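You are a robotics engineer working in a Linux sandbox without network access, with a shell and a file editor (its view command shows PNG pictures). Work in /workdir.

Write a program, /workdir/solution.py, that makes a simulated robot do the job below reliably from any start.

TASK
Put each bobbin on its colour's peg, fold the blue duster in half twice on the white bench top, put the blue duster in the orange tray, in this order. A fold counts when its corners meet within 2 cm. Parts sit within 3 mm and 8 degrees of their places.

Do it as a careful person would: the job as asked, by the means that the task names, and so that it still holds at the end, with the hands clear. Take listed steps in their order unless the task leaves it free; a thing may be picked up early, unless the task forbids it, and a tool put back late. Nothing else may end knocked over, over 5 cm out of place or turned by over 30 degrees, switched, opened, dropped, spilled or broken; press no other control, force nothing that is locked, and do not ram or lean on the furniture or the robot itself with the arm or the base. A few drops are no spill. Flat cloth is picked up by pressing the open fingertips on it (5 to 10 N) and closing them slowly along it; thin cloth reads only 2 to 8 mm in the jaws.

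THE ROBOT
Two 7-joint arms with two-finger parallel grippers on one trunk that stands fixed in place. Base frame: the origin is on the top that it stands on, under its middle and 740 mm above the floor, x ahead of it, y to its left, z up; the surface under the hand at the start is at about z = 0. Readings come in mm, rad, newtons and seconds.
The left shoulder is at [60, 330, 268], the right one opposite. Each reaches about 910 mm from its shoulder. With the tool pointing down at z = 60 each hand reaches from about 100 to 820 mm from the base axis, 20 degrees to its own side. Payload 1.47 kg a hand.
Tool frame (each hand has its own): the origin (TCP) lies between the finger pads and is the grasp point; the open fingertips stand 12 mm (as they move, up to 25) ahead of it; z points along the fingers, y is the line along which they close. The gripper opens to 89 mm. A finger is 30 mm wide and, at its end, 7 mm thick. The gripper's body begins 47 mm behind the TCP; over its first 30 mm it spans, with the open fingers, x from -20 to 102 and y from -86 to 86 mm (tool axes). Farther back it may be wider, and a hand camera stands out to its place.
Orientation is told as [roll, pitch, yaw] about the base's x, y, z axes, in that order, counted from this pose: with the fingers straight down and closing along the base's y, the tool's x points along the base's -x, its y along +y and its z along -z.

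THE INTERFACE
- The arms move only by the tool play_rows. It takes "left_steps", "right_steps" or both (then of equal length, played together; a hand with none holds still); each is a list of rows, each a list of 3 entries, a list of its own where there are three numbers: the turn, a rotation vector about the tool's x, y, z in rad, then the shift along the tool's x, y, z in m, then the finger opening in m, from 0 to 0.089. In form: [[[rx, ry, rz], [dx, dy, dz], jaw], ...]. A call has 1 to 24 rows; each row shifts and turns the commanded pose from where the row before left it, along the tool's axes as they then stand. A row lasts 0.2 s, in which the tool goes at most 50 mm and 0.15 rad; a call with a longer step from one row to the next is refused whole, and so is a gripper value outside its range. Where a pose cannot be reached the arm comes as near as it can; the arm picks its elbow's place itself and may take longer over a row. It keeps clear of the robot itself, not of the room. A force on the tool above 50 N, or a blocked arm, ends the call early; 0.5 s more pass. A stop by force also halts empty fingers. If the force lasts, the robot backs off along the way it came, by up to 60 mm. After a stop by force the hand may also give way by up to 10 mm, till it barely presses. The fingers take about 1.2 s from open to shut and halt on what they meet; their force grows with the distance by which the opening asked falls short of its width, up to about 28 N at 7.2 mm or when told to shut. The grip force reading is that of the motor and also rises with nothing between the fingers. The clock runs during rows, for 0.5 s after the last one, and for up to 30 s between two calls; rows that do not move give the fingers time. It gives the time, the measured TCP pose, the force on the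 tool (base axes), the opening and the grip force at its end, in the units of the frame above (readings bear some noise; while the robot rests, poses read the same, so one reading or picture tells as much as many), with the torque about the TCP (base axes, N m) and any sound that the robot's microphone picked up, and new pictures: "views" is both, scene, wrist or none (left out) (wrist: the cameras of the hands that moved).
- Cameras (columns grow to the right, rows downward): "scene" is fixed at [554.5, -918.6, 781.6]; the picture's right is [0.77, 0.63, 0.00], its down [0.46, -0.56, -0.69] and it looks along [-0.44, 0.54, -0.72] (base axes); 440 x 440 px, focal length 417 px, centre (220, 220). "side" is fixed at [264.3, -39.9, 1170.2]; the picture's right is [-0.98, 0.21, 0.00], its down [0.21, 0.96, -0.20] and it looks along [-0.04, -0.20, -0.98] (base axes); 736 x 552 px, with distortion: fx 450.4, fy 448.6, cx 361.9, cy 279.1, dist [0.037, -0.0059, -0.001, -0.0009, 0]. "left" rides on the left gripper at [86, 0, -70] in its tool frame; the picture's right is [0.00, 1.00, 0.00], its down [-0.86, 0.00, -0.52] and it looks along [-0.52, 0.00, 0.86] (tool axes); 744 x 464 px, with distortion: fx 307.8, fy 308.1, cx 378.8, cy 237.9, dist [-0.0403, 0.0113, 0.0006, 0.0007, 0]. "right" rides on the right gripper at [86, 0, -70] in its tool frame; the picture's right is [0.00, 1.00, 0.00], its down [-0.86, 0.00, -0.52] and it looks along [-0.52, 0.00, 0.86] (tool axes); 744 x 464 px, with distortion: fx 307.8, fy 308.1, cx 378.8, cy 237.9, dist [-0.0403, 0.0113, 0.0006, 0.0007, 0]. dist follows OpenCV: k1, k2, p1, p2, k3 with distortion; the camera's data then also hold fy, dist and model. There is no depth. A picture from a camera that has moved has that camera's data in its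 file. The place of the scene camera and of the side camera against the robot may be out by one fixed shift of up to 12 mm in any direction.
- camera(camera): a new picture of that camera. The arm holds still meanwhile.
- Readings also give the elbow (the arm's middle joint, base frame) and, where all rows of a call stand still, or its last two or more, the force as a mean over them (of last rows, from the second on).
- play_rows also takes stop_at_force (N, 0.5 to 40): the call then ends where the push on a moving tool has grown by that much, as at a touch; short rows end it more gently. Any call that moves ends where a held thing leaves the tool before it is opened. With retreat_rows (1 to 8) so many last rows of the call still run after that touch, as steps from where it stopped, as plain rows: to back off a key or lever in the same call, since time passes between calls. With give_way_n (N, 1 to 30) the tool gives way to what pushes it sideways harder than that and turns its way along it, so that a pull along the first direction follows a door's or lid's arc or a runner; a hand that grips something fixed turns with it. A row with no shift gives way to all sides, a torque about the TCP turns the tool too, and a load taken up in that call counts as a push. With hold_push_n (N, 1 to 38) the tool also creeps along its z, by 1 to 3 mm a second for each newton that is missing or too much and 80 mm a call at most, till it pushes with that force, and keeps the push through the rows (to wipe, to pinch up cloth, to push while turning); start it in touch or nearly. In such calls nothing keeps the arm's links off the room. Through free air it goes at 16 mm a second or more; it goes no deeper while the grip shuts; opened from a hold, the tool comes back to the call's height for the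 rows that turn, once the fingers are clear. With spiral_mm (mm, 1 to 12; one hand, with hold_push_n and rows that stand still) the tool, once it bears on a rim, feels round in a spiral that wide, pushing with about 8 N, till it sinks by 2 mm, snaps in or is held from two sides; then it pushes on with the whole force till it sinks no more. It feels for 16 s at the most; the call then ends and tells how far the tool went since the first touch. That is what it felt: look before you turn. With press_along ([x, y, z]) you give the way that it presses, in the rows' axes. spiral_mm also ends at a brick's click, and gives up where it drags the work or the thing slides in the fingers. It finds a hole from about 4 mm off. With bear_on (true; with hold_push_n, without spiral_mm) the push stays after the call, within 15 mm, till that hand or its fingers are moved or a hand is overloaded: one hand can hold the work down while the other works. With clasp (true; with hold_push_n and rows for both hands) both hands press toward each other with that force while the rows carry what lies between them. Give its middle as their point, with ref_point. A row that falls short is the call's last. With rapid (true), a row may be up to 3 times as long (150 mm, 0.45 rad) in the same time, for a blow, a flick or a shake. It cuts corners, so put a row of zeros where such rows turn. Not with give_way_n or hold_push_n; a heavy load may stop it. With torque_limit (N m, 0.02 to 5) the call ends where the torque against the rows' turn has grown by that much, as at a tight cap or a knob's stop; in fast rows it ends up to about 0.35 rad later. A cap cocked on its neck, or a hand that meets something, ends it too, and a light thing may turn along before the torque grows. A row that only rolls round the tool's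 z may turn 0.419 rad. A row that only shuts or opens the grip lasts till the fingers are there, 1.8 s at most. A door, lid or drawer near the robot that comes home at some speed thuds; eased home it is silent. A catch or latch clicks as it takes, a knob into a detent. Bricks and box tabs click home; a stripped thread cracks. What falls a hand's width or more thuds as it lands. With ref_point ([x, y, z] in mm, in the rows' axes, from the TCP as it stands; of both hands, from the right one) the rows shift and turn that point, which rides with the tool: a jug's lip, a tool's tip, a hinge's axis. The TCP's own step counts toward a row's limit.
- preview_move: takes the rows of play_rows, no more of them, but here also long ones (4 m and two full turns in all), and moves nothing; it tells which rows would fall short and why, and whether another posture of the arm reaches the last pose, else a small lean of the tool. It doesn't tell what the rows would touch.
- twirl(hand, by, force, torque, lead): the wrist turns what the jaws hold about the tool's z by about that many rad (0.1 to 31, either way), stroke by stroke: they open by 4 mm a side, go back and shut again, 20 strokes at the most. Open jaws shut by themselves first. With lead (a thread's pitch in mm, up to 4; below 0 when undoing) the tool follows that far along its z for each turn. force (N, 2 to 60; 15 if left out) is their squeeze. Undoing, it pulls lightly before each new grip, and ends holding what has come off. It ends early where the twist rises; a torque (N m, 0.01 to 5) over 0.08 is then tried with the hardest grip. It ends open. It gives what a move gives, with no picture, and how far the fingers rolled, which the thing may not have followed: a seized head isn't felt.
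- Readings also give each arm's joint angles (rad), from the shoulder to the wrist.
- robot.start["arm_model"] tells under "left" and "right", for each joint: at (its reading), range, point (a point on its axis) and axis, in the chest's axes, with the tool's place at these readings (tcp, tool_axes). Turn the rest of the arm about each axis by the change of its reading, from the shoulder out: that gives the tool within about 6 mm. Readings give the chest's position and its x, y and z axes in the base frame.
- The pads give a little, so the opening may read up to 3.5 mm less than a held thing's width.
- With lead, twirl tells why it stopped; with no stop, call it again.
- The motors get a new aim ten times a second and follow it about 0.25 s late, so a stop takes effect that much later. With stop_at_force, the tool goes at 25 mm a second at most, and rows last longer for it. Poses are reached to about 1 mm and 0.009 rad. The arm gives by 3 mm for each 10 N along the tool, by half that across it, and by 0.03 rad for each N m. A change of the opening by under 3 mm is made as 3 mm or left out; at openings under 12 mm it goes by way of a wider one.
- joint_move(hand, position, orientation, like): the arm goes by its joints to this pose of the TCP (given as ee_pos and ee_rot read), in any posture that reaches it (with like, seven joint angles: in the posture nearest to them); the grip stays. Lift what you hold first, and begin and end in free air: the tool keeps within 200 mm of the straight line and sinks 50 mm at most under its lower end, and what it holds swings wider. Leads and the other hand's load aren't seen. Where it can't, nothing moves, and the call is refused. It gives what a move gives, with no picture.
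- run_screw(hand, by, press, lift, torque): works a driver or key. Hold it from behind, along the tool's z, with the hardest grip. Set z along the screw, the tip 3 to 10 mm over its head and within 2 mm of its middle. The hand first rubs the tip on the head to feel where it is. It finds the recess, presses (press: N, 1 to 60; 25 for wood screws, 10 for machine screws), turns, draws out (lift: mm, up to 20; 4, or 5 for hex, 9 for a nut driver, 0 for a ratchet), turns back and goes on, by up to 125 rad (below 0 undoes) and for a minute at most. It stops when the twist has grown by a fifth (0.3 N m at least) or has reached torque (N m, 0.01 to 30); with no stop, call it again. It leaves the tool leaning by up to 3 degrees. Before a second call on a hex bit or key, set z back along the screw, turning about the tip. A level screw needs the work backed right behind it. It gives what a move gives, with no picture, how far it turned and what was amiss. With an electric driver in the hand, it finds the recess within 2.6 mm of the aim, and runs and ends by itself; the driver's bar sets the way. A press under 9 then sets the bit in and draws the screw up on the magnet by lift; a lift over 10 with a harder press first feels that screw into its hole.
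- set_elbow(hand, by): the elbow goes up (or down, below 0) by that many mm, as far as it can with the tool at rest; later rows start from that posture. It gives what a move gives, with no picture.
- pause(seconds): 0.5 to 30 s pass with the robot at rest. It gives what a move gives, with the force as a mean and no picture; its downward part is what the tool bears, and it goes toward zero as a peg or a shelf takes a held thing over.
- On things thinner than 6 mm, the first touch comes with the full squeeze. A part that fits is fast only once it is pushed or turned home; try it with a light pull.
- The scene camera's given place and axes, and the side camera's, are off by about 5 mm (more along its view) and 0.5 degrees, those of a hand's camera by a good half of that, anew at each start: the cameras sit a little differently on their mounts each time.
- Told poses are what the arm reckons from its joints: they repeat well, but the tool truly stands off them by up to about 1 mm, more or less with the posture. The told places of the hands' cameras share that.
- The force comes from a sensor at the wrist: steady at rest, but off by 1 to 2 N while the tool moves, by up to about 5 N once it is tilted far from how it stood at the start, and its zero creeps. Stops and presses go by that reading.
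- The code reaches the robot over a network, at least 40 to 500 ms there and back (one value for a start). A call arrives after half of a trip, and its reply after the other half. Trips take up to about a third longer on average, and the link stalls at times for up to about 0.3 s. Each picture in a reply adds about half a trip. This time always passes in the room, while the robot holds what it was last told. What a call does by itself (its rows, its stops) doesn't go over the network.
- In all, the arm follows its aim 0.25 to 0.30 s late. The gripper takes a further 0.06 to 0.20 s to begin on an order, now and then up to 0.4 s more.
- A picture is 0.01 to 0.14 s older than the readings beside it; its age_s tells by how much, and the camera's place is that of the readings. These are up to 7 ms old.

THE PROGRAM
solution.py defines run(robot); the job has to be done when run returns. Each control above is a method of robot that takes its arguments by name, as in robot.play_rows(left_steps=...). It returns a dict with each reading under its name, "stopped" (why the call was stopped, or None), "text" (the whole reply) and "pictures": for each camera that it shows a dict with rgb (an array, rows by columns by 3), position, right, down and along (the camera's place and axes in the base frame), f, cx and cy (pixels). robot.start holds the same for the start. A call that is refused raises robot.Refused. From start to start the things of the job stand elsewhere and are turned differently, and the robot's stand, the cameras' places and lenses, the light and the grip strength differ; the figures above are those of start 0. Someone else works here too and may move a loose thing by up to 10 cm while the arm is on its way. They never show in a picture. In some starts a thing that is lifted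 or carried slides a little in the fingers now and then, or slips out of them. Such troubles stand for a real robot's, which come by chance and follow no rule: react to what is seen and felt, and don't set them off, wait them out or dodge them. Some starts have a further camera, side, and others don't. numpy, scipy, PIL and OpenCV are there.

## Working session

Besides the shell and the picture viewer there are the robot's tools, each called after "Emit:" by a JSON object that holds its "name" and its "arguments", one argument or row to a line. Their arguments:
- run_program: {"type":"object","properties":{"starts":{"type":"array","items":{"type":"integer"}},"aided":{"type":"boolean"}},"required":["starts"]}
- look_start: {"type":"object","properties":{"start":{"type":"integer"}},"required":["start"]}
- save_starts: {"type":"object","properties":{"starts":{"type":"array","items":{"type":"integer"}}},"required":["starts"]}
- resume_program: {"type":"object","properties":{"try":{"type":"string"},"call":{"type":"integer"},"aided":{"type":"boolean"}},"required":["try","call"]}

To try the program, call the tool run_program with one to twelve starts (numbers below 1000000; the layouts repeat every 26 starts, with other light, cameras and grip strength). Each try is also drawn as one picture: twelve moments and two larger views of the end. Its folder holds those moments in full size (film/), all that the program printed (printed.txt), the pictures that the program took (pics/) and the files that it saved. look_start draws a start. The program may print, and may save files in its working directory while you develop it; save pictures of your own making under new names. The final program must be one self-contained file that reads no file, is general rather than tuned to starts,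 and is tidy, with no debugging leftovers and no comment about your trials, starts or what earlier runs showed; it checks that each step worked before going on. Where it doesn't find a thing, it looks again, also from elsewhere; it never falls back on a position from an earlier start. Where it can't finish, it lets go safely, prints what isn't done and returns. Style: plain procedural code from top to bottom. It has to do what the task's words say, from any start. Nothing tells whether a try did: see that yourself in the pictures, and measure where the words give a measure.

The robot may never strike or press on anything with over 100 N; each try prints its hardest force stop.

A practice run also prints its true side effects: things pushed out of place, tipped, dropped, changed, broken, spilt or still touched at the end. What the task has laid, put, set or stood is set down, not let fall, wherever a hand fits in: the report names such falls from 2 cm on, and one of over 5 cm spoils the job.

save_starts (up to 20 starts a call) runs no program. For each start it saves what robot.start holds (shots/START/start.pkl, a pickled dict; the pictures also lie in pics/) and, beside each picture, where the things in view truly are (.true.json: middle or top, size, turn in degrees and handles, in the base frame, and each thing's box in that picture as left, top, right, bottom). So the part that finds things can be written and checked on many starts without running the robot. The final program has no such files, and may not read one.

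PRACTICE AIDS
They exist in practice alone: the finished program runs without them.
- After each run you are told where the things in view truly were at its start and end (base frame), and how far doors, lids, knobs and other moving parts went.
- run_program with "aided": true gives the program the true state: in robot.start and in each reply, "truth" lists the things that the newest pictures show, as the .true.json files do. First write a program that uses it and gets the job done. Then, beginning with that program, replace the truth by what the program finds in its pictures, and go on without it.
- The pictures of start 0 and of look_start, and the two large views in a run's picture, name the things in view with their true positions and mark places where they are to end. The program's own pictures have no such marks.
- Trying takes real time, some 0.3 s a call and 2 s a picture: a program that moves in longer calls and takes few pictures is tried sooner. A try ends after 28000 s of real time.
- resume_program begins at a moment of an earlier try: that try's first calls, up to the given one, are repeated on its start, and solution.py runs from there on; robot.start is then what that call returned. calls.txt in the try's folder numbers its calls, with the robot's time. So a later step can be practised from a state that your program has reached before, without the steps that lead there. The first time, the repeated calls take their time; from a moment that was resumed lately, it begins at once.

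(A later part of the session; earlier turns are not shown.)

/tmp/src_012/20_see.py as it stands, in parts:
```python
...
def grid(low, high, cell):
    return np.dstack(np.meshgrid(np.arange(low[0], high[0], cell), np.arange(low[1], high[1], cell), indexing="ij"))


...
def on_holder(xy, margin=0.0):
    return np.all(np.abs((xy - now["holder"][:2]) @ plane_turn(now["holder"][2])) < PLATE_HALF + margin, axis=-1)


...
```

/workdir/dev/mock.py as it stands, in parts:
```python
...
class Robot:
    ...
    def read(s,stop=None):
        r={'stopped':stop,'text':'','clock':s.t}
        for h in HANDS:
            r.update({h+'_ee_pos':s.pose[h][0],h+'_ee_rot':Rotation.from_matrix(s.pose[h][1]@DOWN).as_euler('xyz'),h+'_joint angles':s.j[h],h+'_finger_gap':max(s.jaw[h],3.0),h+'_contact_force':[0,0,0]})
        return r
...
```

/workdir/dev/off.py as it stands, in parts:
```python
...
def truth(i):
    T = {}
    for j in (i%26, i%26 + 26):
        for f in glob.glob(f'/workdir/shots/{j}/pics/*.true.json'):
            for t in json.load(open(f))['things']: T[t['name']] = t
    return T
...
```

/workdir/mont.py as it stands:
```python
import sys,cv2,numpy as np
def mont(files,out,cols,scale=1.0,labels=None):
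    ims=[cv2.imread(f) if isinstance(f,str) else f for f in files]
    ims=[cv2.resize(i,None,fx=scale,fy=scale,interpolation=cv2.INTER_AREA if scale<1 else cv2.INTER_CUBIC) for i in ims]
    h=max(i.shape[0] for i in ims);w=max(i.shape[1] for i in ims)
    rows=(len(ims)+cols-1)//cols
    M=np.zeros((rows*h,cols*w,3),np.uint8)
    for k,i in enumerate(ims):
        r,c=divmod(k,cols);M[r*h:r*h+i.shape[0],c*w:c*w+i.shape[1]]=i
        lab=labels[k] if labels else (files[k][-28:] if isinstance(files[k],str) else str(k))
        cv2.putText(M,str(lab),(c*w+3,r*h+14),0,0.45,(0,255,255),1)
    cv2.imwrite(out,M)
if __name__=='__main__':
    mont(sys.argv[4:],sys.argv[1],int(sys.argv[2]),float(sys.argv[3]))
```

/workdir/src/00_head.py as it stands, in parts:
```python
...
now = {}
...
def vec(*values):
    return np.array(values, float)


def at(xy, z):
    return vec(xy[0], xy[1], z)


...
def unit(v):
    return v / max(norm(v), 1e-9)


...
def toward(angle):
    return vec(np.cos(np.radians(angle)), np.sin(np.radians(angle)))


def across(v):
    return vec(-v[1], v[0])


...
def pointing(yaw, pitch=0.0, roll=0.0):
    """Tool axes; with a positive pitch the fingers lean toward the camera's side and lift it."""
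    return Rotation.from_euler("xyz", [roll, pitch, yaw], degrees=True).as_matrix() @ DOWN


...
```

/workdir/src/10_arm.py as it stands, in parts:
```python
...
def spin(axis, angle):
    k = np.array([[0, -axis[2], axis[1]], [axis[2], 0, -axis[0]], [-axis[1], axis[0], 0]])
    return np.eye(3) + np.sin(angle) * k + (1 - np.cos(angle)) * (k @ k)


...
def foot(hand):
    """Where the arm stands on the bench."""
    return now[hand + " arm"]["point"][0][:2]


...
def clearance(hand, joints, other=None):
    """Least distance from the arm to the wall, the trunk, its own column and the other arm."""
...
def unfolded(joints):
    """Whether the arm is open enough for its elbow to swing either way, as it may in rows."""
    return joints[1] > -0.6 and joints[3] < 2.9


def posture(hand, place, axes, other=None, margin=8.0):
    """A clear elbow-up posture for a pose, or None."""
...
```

```bash
cd /workdir && cat dev/mock.py dev/off.py dev/lg.py && ls shots | head -50 | tr '\n' ' ' && ls runs | tail -15 | tr '\n' ' '; grep -n "def on_holder" -A8 src/20_see.py; grep -n "def look" -A25 src/20_see.py
```

```text
exec(open('/workdir/dev/off.py').read())
np.set_printoptions(precision=0)
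layout=int(sys.argv[1]); T=truth(layout)
FRONT=T['white bench top']['top'][0]+340; TY=T['white bench top']['top'][1]+385; TX=FRONT-190
LO=np.array([-300.,-1100.])
def base():
    im=np.zeros((1100,2100,3),np.uint8); im[:]=(40,65,55)
    im[int(FRONT-680-LO[0]):int(FRONT-LO[0]), int(TY-1025-LO[1]):int(TY+255-LO[1])]=165
    im[int(TX-136-LO[0]):int(TX+136-LO[0]), int(TY-136-LO[1]):int(TY+136-LO[1])]=(160,85,45)
    return im
def poly(pts,ang=0):
    im=base(); m=np.zeros(im.shape[:2],np.uint8)
    cv2.fillPoly(m,[(np.array(pts)-LO)[:,::-1].round().astype(np.int32)],1)
    X,Y=np.nonzero(m); s=(X*toward(ang)[0]+Y*toward(ang)[1])%33<6
    im[X,Y]=np.where(s[:,None],(110,120,135),(50,65,95)); return im
yc=TY-136-55-189
rect=lambda x0,x1,y0,y1:[(x0,y0),(x1,y0),(x1,y1),(x0,y1)]
x=FRONT-130; yl=min(TY-176,150)-60; ya=TY-136-55-16
STATES={'heap':poly([(x-110,yc-60),(x+20,yc-140),(x+80,yc-20),(x+40,yc+100),(x-90,yc+90)],20),
 'kite':poly([(x,yl),(x+95,yl-95),(x,yl-490),(x-95,yl-95)],45), 'tri':poly([(FRONT-240,ya),(FRONT-60,ya-210),(FRONT-240,ya-360),(FRONT-250,ya-440)],40),
 'half':poly(rect(FRONT-243,FRONT-54,yc-189,yc+189)), 'quarter':poly(rect(FRONT-240,FRONT-51,yc+5,yc+194)), 'tray':poly(rect(TX-95,TX+95,TY-95,TY+95))}
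W=['heap']; TAG=['']; worst={}
def cloth_log(tag,duster=None,scene=False):
    print('   LOG',tag,*[f'{k[0]} {v[0]:.0f} {v[1]}' for k,v in worst.items()], round(robot.t)); worst.clear()
    W[0]={'hanging':'kite','taut':'tri' if W[0]=='kite' else 'half','ridge laid':'quarter' if W[0]=='half' else 'tray'}.get(tag,W[0])
def keep(t): pass
def trace(*a):
    if a[0] in ('lower','pair','stretched','edge','outline'): print(str(a).replace('np.float64','').replace('array','')[:170])
st=pickle.load(open('/workdir/shots/0/start.pkl','rb'))
class Robot:
    class Refused(Exception): pass
    def __init__(s):
        s.start=st; s.j={h:np.array(st[h+'_joint angles']) for h in HANDS}; s.jaw={h:89. for h in HANDS}
        s.pose={h:forward(h,s.j[h])[:2] for h in HANDS}; s.t=0
    def read(s,stop=None):
        r={'stopped':stop,'text':'','clock':s.t}
        for h in HANDS:
            r.update({h+'_ee_pos':s.pose[h][0],h+'_ee_rot':Rotation.from_matrix(s.pose[h][1]@DOWN).as_euler('xyz'),h+'_joint angles':s.j[h],h+'_finger_gap':max(s.jaw[h],3.0),h+'_contact_force':[0,0,0]})
        return r
    def pause(s,seconds): s.t+=seconds; return s.read()
    def preview_move(s,**k): return s.read()
    def joint_move(s,hand,position,orientation,like):
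        s.j[hand]=np.array(like); s.pose[hand]=forward(hand,s.j[hand])[:2]; s.t+=2; return s.read()
    def play_rows(s,**k):
        s.t+=0.7
        for i in range(len(k.get('left_steps') or k['right_steps'])):
            s.t+=0.2
            for h in HANDS:
                if h+'_steps' not in k: continue
                r,d,jaw=k[h+'_steps'][i]; p,R=s.pose[h]
                assert norm(d)<=0.05 and norm(r)<=0.15 and 0<=jaw<=0.089,(r,d,jaw)
                s.pose[h]=(p+R@d*1000,R@Rotation.from_rotvec(r).as_matrix()); s.jaw[h]=jaw*1000
                j=inverse(h,*s.pose[h],s.j[h])
                if j is None: print('   UNREACH',h,s.pose[h][0],s.j[h].round(2).tolist())
                else: s.j[h]=j
                c=clearance(h,s.j[h],arm_balls(other_hand(h),s.j[other_hand(h)]))
                if c<worst.get(h,(999,))[0]: worst[h]=(c,s.pose[h][0].round().astype(int).tolist())
                if 'stop_at_force' in k and s.pose[h][0][2]<26: return s.read('touch')
        return s.read()
    def camera(s,camera):
        p,R=s.pose[camera]; F=R@np.array([[0,1,0],[-0.8554,0,-0.518],[-0.518,0,0.8554]]).T
        pic={'position':p+R@[86,0,-70],'right':F[:,0],'down':F[:,1],'along':F[:,2],'f':308,'cx':372,'cy':232,'rgb':None}
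        v=corrected(pic,np.zeros(6)); px=np.dstack(np.meshgrid(np.arange(744),np.arange(464))).reshape(-1,2)
        xy=(on_level(v,px,2.0)-LO).reshape(464,744,2).astype(np.float32)
        pic['rgb']=cv2.remap(STATES[W[0]],xy[...,1],xy[...,0],cv2.INTER_LINEAR)
        return {'pictures':{camera:pic}}
robot=Robot(); begin(robot); now['reading']=robot.read()
h=T['bobbin holder']; now.update(front=FRONT,holder=vec(*h['centre'][:2],h['yaw']),colours=list(COLOURS))
TUNE['rounds']=6
fold_duster(); print('time',robot.t)
import sys, glob, json, pickle, os
src=''.join(open(f).read() for f in sorted(glob.glob('/workdir/src/*.py')))
def trace(*a): print(*a)
exec(src)
np.set_printoptions(precision=2,suppress=True,linewidth=200)
read_arm_model(pickle.load(open('/workdir/shots/0/start.pkl','rb')))
now['front']=500.0
def truth(i):
    T = {}
    for j in (i%26, i%26 + 26):
        for f in glob.glob(f'/workdir/shots/{j}/pics/*.true.json'):
            for t in json.load(open(f))['things']: T[t['name']] = t
    return T
def loadview(f, gap=89, corr=np.zeros(6)):
    c = json.load(open(f.replace('.png', '.json')))
    c['rgb'] = cv2.imread(f)[:, :, ::-1].copy()
    v = corrected(c, corr)
    if 'scene' in f or 'side' in f:
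        v['free']=np.full(c['rgb'].shape[:2],255,np.uint8); return v
    cam=np.array([[0,1,0],[-0.8554,0,-0.518],[-0.518,0,0.8554]]).T
    R=v['frame']@cam.T; p=v['place']-R@[86,0,-70]
    now['reading']={'right_ee_pos':p,'right_ee_rot':Rotation.from_matrix(R@DOWN).as_euler('xyz'),'right_finger_gap':gap}
    v['free']=free_of_fingers(v,'right'); v['tcp']=p; v['tool']=R
    return v
sys.path.insert(0,'/workdir')
from mont import mont
def load_state(run):
    f=sorted(glob.glob(run+'/state_*.pkl'))
    if f:
        s=pickle.load(open(f[0],'rb')); now.update({k:s[k] for k in ('front','holder','colours','left camera','right camera')})
def draw_duster(f, gap=89, true=None, lo=None, size=(300,620), scale=1.0):
    hand='left' if 'left' in f else 'right'
    v=loadview(f,gap,now.get(hand+' camera',np.zeros(6))); d=see_duster(v)
    mid=d['middle'] if d else v['tcp'][:2]
    lo=mid-np.array(size)/2 if lo is None else np.array(lo,float)
    xy=grid(lo,lo+np.array(size)-0.01,1/scale); c,seen=sample(v,xy,3.0)
    im=np.ascontiguousarray(np.clip(c[...,::-1]*1.2,0,255).astype(np.uint8))
    px=lambda p:(int(round((p[1]-lo[1])*scale)),int(round((p[0]-lo[0])*scale)))
    if d:
        for p,h in zip(d['outline'][::2],d['hidden'][::2]): cv2.circle(im,px(p),0,(0,0,0) if h else (0,255,255),-1)
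        for k in d['corners']:
            col=(0,200,0) if k['score']>0.35 else (0,0,255)
            if k['score']>0.1:
                for e,l in zip(k['edges'],k['lengths']): cv2.line(im,px(k['tip']),px(k['tip']+e*l),col,1)
            cv2.putText(im,'%d'%(100*k['score']),px(k['tip']-k['inward']*14+vec(4,-8)),0,0.45,col,1)
    for t in (true if true is not None else []): cv2.circle(im,px(t),4+int(min(t[2],60)/6),(255,0,255),1)
    cv2.putText(im,f.split('runs/')[-1].replace('/pics','').replace('start',''),(2,12),0,0.4,(0,0,0),1)
    return im,d
def tile(ims,cols,out='/workdir/v/a.png'):
    h=max(i.shape[0] for i in ims); w=max(i.shape[1] for i in ims)
    ims=[np.pad(i,((0,h-i.shape[0]),(0,w-i.shape[1]),(0,0))) for i in ims]
    ims+=[np.zeros((h,w,3),np.uint8)]*(-len(ims)%cols)
    cv2.imwrite(out,np.vstack([np.hstack(ims[i:i+cols]) for i in range(0,len(ims),cols)]))
import sys,re
for s in sys.argv[1:]:
    L=open(f'/workdir/runs/{s}/log.txt').read()
    print('==',s,L.split('\n')[0][5:60])
    for l in L[L.find('KEPT bobbins'):].split('\n')[1:]:
        if re.search('touched|refused|tray \(|bench end',l) or not l: continue
        l=re.sub(r'^\[(\d+)\|\d+\|c(\d+)\]\s+',r'c\2 ',l).replace(', ',',')
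        l=re.sub(r'(\d)\.\d\b(?!\d)',r'\1',l) if 'corner' in l or 'pair' in l or 'lower' in l else l
        if ' seen ' in l: l=l[:95]
        if 'cloth pinched' in l: l=re.sub(r'\(\(.*\)\) [\d.]+ top \d+',lambda m:'near '+str(min((round(sum((a-b)**2 for a,b in zip(c,eval(re.search(l.split()[3][0]+r'=(\[.*?\])',l).group(1))))**.5) for c in eval(m.group(0).split(')) ')[0]+'))')))),l)
        if 'corner' in l: l=re.sub(r'\(\d+\.\d+,\d+\.\d+,\d+\.\d+\)\)','',l).replace('.00','')
        print(l.replace('cloth ','').replace('  ',' ')[:170])
0 1 10 11 12 13 14 15 16 17 18 19 2 20 21 22 23 24 25 26 27 28 29 3 30 31 32 33 34 35 36 37 38 39 4 5 6 7 8 9 012_start5 012_start50 012_start7 013_start12 013_start13 013_start14 013_start17 013_start19 013_start2 013_start21 013_start25 013_start36 013_start41 013_start6 013_start9 272:def on_holder(xy, margin=0.0):
273-    return np.all(np.abs((xy - now["holder"][:2]) @ plane_turn(now["holder"][2])) < PLATE_HALF + margin, axis=-1)
274-
275-
276-def level_at(xy):
277-    return PLATE_TOP if on_holder(xy) else 0.0
278-
279-
280-def bench_edge(view, axis, sign, low, high):
13:def look(hand):
14-    view = corrected(now["robot"].camera(camera=hand)["pictures"][hand], now[hand + " camera"])
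15-    view["free"] = free_of_fingers(view, hand)
16-    return view
17-
18-
19-def free_of_fingers(view, hand):
20-    """Mask of the part of a hand camera's picture that its own fingers do not hide."""
21-    mask = np.full(view["rgb"].shape[:2], 255, np.uint8)
22-    half = gap_of(hand) / 2
23-    for side in (-1, 1):
24-        for outline in (((half - 3, 28), (half + 12, 28), (half + 19, 5), (half + 22, -22), (half - 3, -22)),
25-                        ((half + 19, -8), (half + 62, -40), (half + 62, -50), (half - 3, -50), (half - 3, -20))):
26-            corners = np.array([(x, side * y, z) for x in (-18, 18) for y, z in outline])
27-            pixels = np.column_stack(project(view, corners @ axes_of(hand).T + place_of(hand)))
28-            cv2.fillConvexPoly(mask, cv2.convexHull(pixels[pixels[:, 0] > -9000].astype(np.int32)), 0)
29-    mask[-22:] = 0
30-    return mask
31-
32-
33-def project(view, points):
34-    local = (np.asarray(points, float) - view["place"]) @ view["frame"]
35-    depth = np.maximum(local[..., 2], 1e-3)
36-    x, y = local[..., 0] / depth, local[..., 1] / depth
37-    square = np.minimum(x * x + y * y, 9.0)
38-    k1, k2, p1, p2, k3 = view["dist"]
```

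```bash
cd /workdir && cat > dev/t21.py <<'E'
exec(open('/workdir/dev/off.py').read())
for i in range(26):
    T=truth(i); F=T['white bench top']['top'][0]+340; TY=T['white bench top']['top'][1]+385
    h=T['bobbin holder']; now['holder']=vec(*h['centre'][:2],h['yaw'])
    out=[]
    for back in (240,310):
        g=grid((F-back,-900),(F,TY-136),3.).reshape(-1,2); m=on_holder(g)
        out.append(int(TY-136-g[m][:,1].max()) if m.any() else None)
    d=T.get('blue duster',{})
    print(i,int(F),int(TY),now['holder'].round().astype(int),out,d.get('size'), [k for k in T if 'bobbin' not in k and k not in('white bench top','blue duster','orange tray')])
print(T['blue duster'])
E
python3 -W ignore dev/t21.py
```

```text
0 450 125 [  61 -539   91] [None, None] None ['cloth tray']
1 450 125 [  31 -593   45] [None, 544] None ['cloth tray']
2 450 125 [  42 -574  119] [None, 598] None ['cloth tray']
3 450 125 [  25 -517   52] [None, 466] None ['cloth tray']
4 500 275 [ 160 -516 -129] [604, 547] None ['cloth tray']
5 500 175 [ 126 -522 -145] [None, 474] None ['cloth tray']
6 500 175 [  65 -575  -81] [None, None] None ['cloth tray']Traceback (most recent call last):
  File "/workdir/dev/t21.py", line 3, in <module>
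    T=truth(i); F=T['white bench top']['top'][0]+340; TY=T['white bench top']['top'][1]+385
                  ~^^^^^^^^^^^^^^^^^^^
KeyError: 'white bench top'
```

```bash
cd /workdir && cat > dev/t21.py <<'E'
exec(open('/workdir/dev/off.py').read())
for i in range(26):
    T=truth(i)
    if 'cloth tray' not in T or 'bobbin holder' not in T: print(i,list(T)); continue
    F=round(T['cloth tray']['centre'][0]+190,-1); TY=T['cloth tray']['centre'][1]
    h=T['bobbin holder']; now['holder']=vec(*h['centre'][:2],h['yaw'])
    out=[]
    for back in (240,310):
        g=grid((F-back,-900),(F,TY-136),3.).reshape(-1,2); m=on_holder(g)
        out.append(int(TY-136-g[m][:,1].max()) if m.any() else None)
    d=T.get('blue duster',{})
    print(i,int(F),int(TY),now['holder'].round().astype(int),out,d.get('size'),end=' | ')
print(truth(0)['blue duster'])
E
python3 -W ignore dev/t21.py
```

```text
Traceback (most recent call last):
  File "/workdir/dev/t21.py", line 5, in <module>
    F=round(T['cloth tray']['centre'][0]+190,-1); TY=T['cloth tray']['centre'][1]
            ~~~~~~~~~~~~~~~^^^^^^^^^^
KeyError: 'centre'
```

```bash
cd /workdir && python3 -W ignore -c "
exec(open('/workdir/dev/off.py').read())
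T=truth(0); print(T['cloth tray']); print(T['blue duster'])"
```

```text
{'name': 'cloth tray', 'top': [260.0, 125.0, 4.0], 'size': [266.0, 266.0], 'yaw': 90.0}
{'name': 'blue duster', 'centre': [256.0, -198.0, 19.0], 'corners': [[396.0, -144.0, 5.0], [158.0, -104.0, 9.0], [164.0, -228.0, 1.0], [335.0, -334.0, 1.0]], 'top_z': 62.0, 'own_corners': [[223.0, -225.0, 1.0], [145.0, -143.0, 1.0], [313.0, -187.0, 1.0], [335.0, -334.0, 1.0]], 'lies_open': 0.29, 'box': [48, -4, 280, 85]}
```

```bash
cd /workdir && sed -i "s/T\['cloth tray'\]\['centre'\]/T['cloth tray']['top']/g; s/,d.get('size'),end/,end/; \$d" dev/t21.py && python3 -W ignore dev/t21.py; echo; python3 -W ignore dev/lg.py 013_start6 | tail -32; grep -h "cloth " runs/013_start6/log.txt | tail -22 | cut -c1-190
```

```text
0 450 125 [  61 -539   91] [None, None] | 1 450 125 [  31 -593   45] [None, 544] | 2 450 125 [  42 -574  119] [None, 598] | 3 450 125 [  25 -517   52] [None, 466] | 4 500 275 [ 160 -516 -129] [604, 547] | 5 500 175 [ 126 -522 -145] [None, 474] | 6 500 175 [  65 -575  -81] [None, None] | 7 450 125 [  89 -621 -140] [595, 511] | 8 450 125 [  70 -502  153] [None, 451] | 9 450 125 [  64 -642   82] [None, 538] | 10 500 275 [  99 -523  143] [None, 643] | 11 500 275 [ 225 -561 -120] [601, 577] | 12 450 125 [  18 -554   76] [None, None] | 13 500 175 [  93 -564   70] [None, 528] | 14 500 175 [ 185 -574  -92] [None, 510] | 15 500 375 [  37 -172  177] [None, None] | 16 450 125 [  50 -543   74] [None, 451] | 17 500 175 [ 167 -542   75] [501, 480] | 18 500 175 [ 113 -576   95] [None, 693] | 19 450 125 [  26 -576  -73] [None, None] | 20 450 125 [  53 -534   19] [None, 457] | 21 450 125 [  20 -535   27] [None, 532] | 22 500 175 [  85 -573 -124] [None, 558] | 23 500 175 [  67 -500   22] [None, None] | 24 500 475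 [ 188 -115   -6] [393, 384] | 25 500 175 [ 150 -571  -28] [591, 552] | 
c363 KEPT folds2_5 622.10
c370 edge left [431.1 -37.2] 269.66 True
c370 drift [ 4.6 9. 26.5]
c377 pinched left near 198 l=[431,-37,9]/5.9
c381 edge right [ 430.1 -203. ] 89.66 True
c388 pinched right near 87 l=[432,-37,10]/5.9 r=[430,-203,6]/1.5
c392 tray again ([308.5 178.5  0. ],[308.5 172.5  0.9])
c395 ridge hangs ((198,194,13),(237,124,128),(169,176,31),(171,186,28)) 0.10 top 242 l=[215,260,218]/5.3 r=[215,96,219]/1.5
c398 ridge laid ((208,183,6),(292,127,5),(193,192,5),(229,203,20)) 0.20 top 58 l=[379,260,15]/5.3 r=[378,97,15]/1.5
c410 seen pic 94 area 0.22 (((405,110),0.50),((404,281),0.29),((185,200),0.26),((384,290),0.03)
c410 survey ((208,183,6),(292,127,5),(193,191,5),(229,203,19)) 0.22 top 55
c410 outline 2 ((402.00,279.00),(402.00,110.00),(198.00,180.00),(233.00,299.00)) [169. 215.3 123.8 170.1] 1.17
c410 KEPT folds0_6 713.10
c413 corner right [405 109] 0.50 ([405.  99],0.12,(120,37.50),
c420 pinched right near 79 r=[388,113,24]/3.3
c423 hanging ((320,-25,350),(326,-24,445),(380,-16,150),(398,-60,116)) 0.11 top 546 r=[355,2,530]/3.3
c428 seen pic 98 area 0.31 (((333,-215),0.87),((481,-256),0.45),((378,-589),0.10),((281,-505),0
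c428 trailing ((393,-427,1),(295,-514,1),(386,-283,7),(396,-257,1)) 0.28 top 46 r=[355,-533,23]/3.3
c431 corner left [ 333 -215] 0.87 ([ 338 -209],0.58,(120,97.50),
c438 pinched left near 37 l=[352,-226,19]/4.0 r=[355,-533,23]/3.3
c440 stretched 173.76 True (0.50,-2.80,1.10) (-0.70,3.10,-0.60)
c441 taut ((397,-390,194),(388,-387,287),(381,-7,289),(444,-11,214)) 0.16 top 398 l=[404,-23,378]/4.0 r=[403,-381,379]/3.3
c448 seen pic 102 area 0.33 (((343,-15),0.06),((180,-367),0.05),((311,-385),0.04),((225,-31),0.
c448 trailing ((304,-391,4),(195,-375,1),(220,-8,14),(336,-8,12)) 0.32 top 40 l=[269,-37,22]/4.0 r=[433,-287,325]/59.6
c450 seen pic 103 area 0.33 (((180,-366),0.04),((342,-16),0.02),((225,-30),0.01),((199,-386),0.
c450 trailing ((304,-391,4),(195,-375,1),(220,-8,14),(336,-8,12)) 0.32 top 40 l=[269,-37,22]/4.0 r=[433,-287,325]/59.6
c452 seen pic 104 area 0.33 (((343,-15),0.06),((180,-366),0.04),((222,-21),0.02),((199,-385),0.
c452 trailing ((304,-391,4),(195,-375,1),(220,-8,14),(336,-8,12)) 0.32 top 40 l=[269,-37,22]/4.0 r=[433,-287,325]/59.6
c473 seen pic 110 area 0.34 (((345,-17),0.07),((309,-388),0.01),((262,5),0.00),((269,-395),0.00
c473 survey ((304,-391,4),(195,-375,1),(221,-6,13),(337,-9,12)) 0.32 top 35 l=[379,446,375]/60.1
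c473 KEPT folds0_7 833.80
c473 GAVE UP enough heaps
[498|1861|c295]    cloth pinched left ((461, -50, 19), (426, -387, 2), (445, -418, 1), (433, -50, 1)) 0.44 top 30 l=[325, -217, 5]/4.4
[517|1960|c306]    cloth survey ((476, -46, 16), (427, -391, 2), (446, -421, 1), (446, -43, 2)) 0.45 top 25 l=[380, 446, 375]/60.5
[540|2047|c318]    cloth pinched left ((445, -54, 20), (408, -375, 2), (422, -409, 1), (418, -57, 1)) 0.41 top 46 l=[306, -204, 6]/3.3
[558|2219|c329]    cloth pinched right ((473, -76, 16), (429, -359, 2), (447, -390, 1), (437, -76, 1)) 0.37 top 44 l=[307, -204, 8]/3.3 r=[446, -227, 7]/7.3
[567|2370|c333]    cloth ridge hangs ((281, -191, 54), (241, -193, 79), (241, -191, 46), (242, -182, 55)) 0.06 top 259 l=[265, -31, 214]/3.3 r=[265, -173, 215]/4.4
[576|2459|c336]    cloth ridge laid ((313, -203, 1), (314, -204, 5), (285, -209, 1), (295, -198, 2)) 0.19 top 57 l=[428, -34, 12]/3.3 r=[428, -172, 12]/4.4
[597|2520|c347]    cloth survey ((302, -202, 1), (300, -203, 5), (271, -206, 1), (282, -196, 3)) 0.24 top 31
[622|2555|c363]    cloth survey ((302, -202, 1), (300, -203, 5), (271, -206, 1), (282, -196, 3)) 0.24 top 31
[646|2639|c377]    cloth pinched left ((306, -190, 1), (303, -189, 5), (275, -189, 1), (287, -181, 2)) 0.21 top 38 l=[431, -37, 9]/5.9
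[665|2749|c388]    cloth pinched right ((343, -200, 1), (337, -200, 5), (314, -207, 1), (324, -197, 2)) 0.20 top 57 l=[432, -37, 10]/5.9 r=[430, -203, 6]/1.5
[677|2852|c395]    cloth ridge hangs ((198, 194, 13), (237, 124, 128), (169, 176, 31), (171, 186, 28)) 0.10 top 242 l=[215, 260, 218]/5.3 r=[215, 96, 219]/1.5
[686|2905|c398]    cloth ridge laid ((208, 183, 6), (292, 127, 5), (193, 192, 5), (229, 203, 20)) 0.20 top 58 l=[379, 260, 15]/5.3 r=[378, 97, 15]/1.5
[713|2977|c410]    cloth survey ((208, 183, 6), (292, 127, 5), (193, 191, 5), (229, 203, 19)) 0.22 top 55
[731|3055|c420]    cloth pinched right ((222, 153, 6), (312, 103, 5), (206, 159, 5), (239, 175, 19)) 0.24 top 48 r=[388, 113, 24]/3.3
[737|3093|c423]    cloth hanging ((320, -25, 350), (326, -24, 445), (380, -16, 150), (398, -60, 116)) 0.11 top 546 r=[355, 2, 530]/3.3
[750|3143|c428]    cloth trailing ((393, -427, 1), (295, -514, 1), (386, -283, 7), (396, -257, 1)) 0.28 top 46 r=[355, -533, 23]/3.3
[773|3252|c438]    cloth pinched left ((390, -418, 1), (295, -509, 1), (374, -266, 6), (382, -239, 1)) 0.27 top 42 l=[352, -226, 19]/4.0 r=[355, -533, 23]/3.3
[781|3298|c441]    cloth taut ((397, -390, 194), (388, -387, 287), (381, -7, 289), (444, -11, 214)) 0.16 top 398 l=[404, -23, 378]/4.0 r=[403, -381, 379]/3.3
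[797|3379|c448]    cloth trailing ((304, -391, 4), (195, -375, 1), (220, -8, 14), (336, -8, 12)) 0.32 top 40 l=[269, -37, 22]/4.0 r=[433, -287, 325]/59.6
[798|3387|c450]    cloth trailing ((304, -391, 4), (195, -375, 1), (220, -8, 14), (336, -8, 12)) 0.32 top 40 l=[269, -37, 22]/4.0 r=[433, -287, 325]/59.6
[800|3393|c452]    cloth trailing ((304, -391, 4), (195, -375, 1), (220, -8, 14), (336, -8, 12)) 0.32 top 40 l=[269, -37, 22]/4.0 r=[433, -287, 325]/59.6
[834|3460|c473]    cloth survey ((304, -391, 4), (195, -375, 1), (221, -6, 13), (337, -9, 12)) 0.32 top 35 l=[379, 446, 375]/60.1
```

```bash
cd /workdir && cat > dev/t22.py <<'E'
exec(open('/workdir/dev/off.py').read())
now['front']=450.
for tilt in (0,-10,-20,-30):
  for z in (20,118,200,300):
    row=[]
    for r in (130,150,170,190,210,240):
        xy=foot('right')+r*toward(-35); radial=xy-foot('right')
        axes=spin(at(-across(unit(radial)),0),np.radians(tilt))@pointing(90)
        j=posture('right',at(xy,z),axes,margin=-100)
        row.append('   --   ' if j is None else '%4.0f %s  '%(clearance('right',j),'ok' if unfolded(j) else 'F '))
    print(tilt,z,*row)
E
python3 -W ignore dev/t22.py; grep -n "taut" runs/013_start6/log.txt | head -4 | cut -c1-200; sed -n 212,220p runs/013_start6/calls.txt | cut -c1-100; ls runs/013_start6/*.pkl; grep KEPT runs/013_start6/log.txt
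```

```text
0 20    --       --       --       --       --      56 F   
0 118    --       --       --       6 F      31 F      67 F   
0 200  -45 F     -35 F     -21 F      -6 F      11 F      39 F   
0 300  -29 F     -20 F      -9 F       3 F      16 F      37 F   
-10 20    --       --       --      51 F      52 F      52 F   
-10 118  -15 F       8 F      32 F      55 F      78 F     110 ok  
-10 200  -18 F      -3 F      14 F      32 F      50 F      78 F   
-10 300   -5 F       7 F      20 F      34 F      49 F      72 F   
-20 20   36 F      44 F      44 F      44 F      44 ok     44 ok  
-20 118   37 F      60 F      82 F     102 ok    122 ok    142 ok  
-20 200   18 F      36 F      55 F      73 F      92 ok    119 ok  
-20 300   24 F      38 F      53 F      68 F      84 F     108 ok  
-30 20   34 F      34 F      34 ok     34 ok     34 ok     34 ok  
-30 118   47 ok     67 ok     86 ok    106 ok    126 ok    132 ok  
-30 200   48 F      68 F      87 ok    107 ok    127 ok    157 ok  
-30 300   56 F      71 F      87 F     104 ok    120 ok    143 ok  
100:[314|1059|c197]    cloth taut ((369, -253, 159), (377, -396, 374), (456, -257, 174), (402, 14, 379)) 0.27 top 412 l=[402, 14, 378]/2.9 r=[403, -414, 378]/4.8
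107:[354|1257|c217]    cloth taut ((365, -16, 28), (378, -396, 29), (402, -377, 378), (404, -29, 379)) 0.11 top 394 l=[404, -29, 378]/2.9 r=[404, -375, 378]/2.0
119:[444|1602|c262]    cloth taut ((423, -28, 372), (401, -377, 384), (380, -414, 26), (396, -34, 6)) 0.11 top 398 l=[402, -29, 379]/2.4 r=[403, -375, 378]/2.4
186:[781|3298|c441]    cloth taut ((397, -390, 194), (388, -387, 287), (381, -7, 289), (444, -11, 214)) 0.16 top 398 l=[404, -23, 378]/4.0 r=[403, -381, 379]/3.3
212 346.7 s play_rows
213 348.0 s play_rows
214 348.2 s camera
215 352.2 s play_rows
216 354.5 s play_rows
217 354.7 s camera
218 360.1 s play_rows
219 362.2 s play_rows
220 366.1 s play_rows
runs/013_start6/state_bobbins.pkl
runs/013_start6/state_folds0_0.pkl
runs/013_start6/state_folds0_1.pkl
runs/013_start6/state_folds0_6.pkl
runs/013_start6/state_folds0_7.pkl
runs/013_start6/state_folds1_2.pkl
runs/013_start6/state_folds1_3.pkl
runs/013_start6/state_folds2_4.pkl
runs/013_start6/state_folds2_5.pkl
[232|516|c158] KEPT bobbins 231.60
[242|535|c165] KEPT folds0_0 241.70
[390|1355|c237] KEPT folds0_1 389.50
[476|1733|c283] KEPT folds1_2 475.90
[517|1960|c306] KEPT folds1_3 517.10
[597|2520|c347] KEPT folds2_4 596.60
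[622|2555|c363] KEPT folds2_5 622.10
[713|2977|c410] KEPT folds0_6 713.10
[834|3460|c473] KEPT folds0_7 833.80
```

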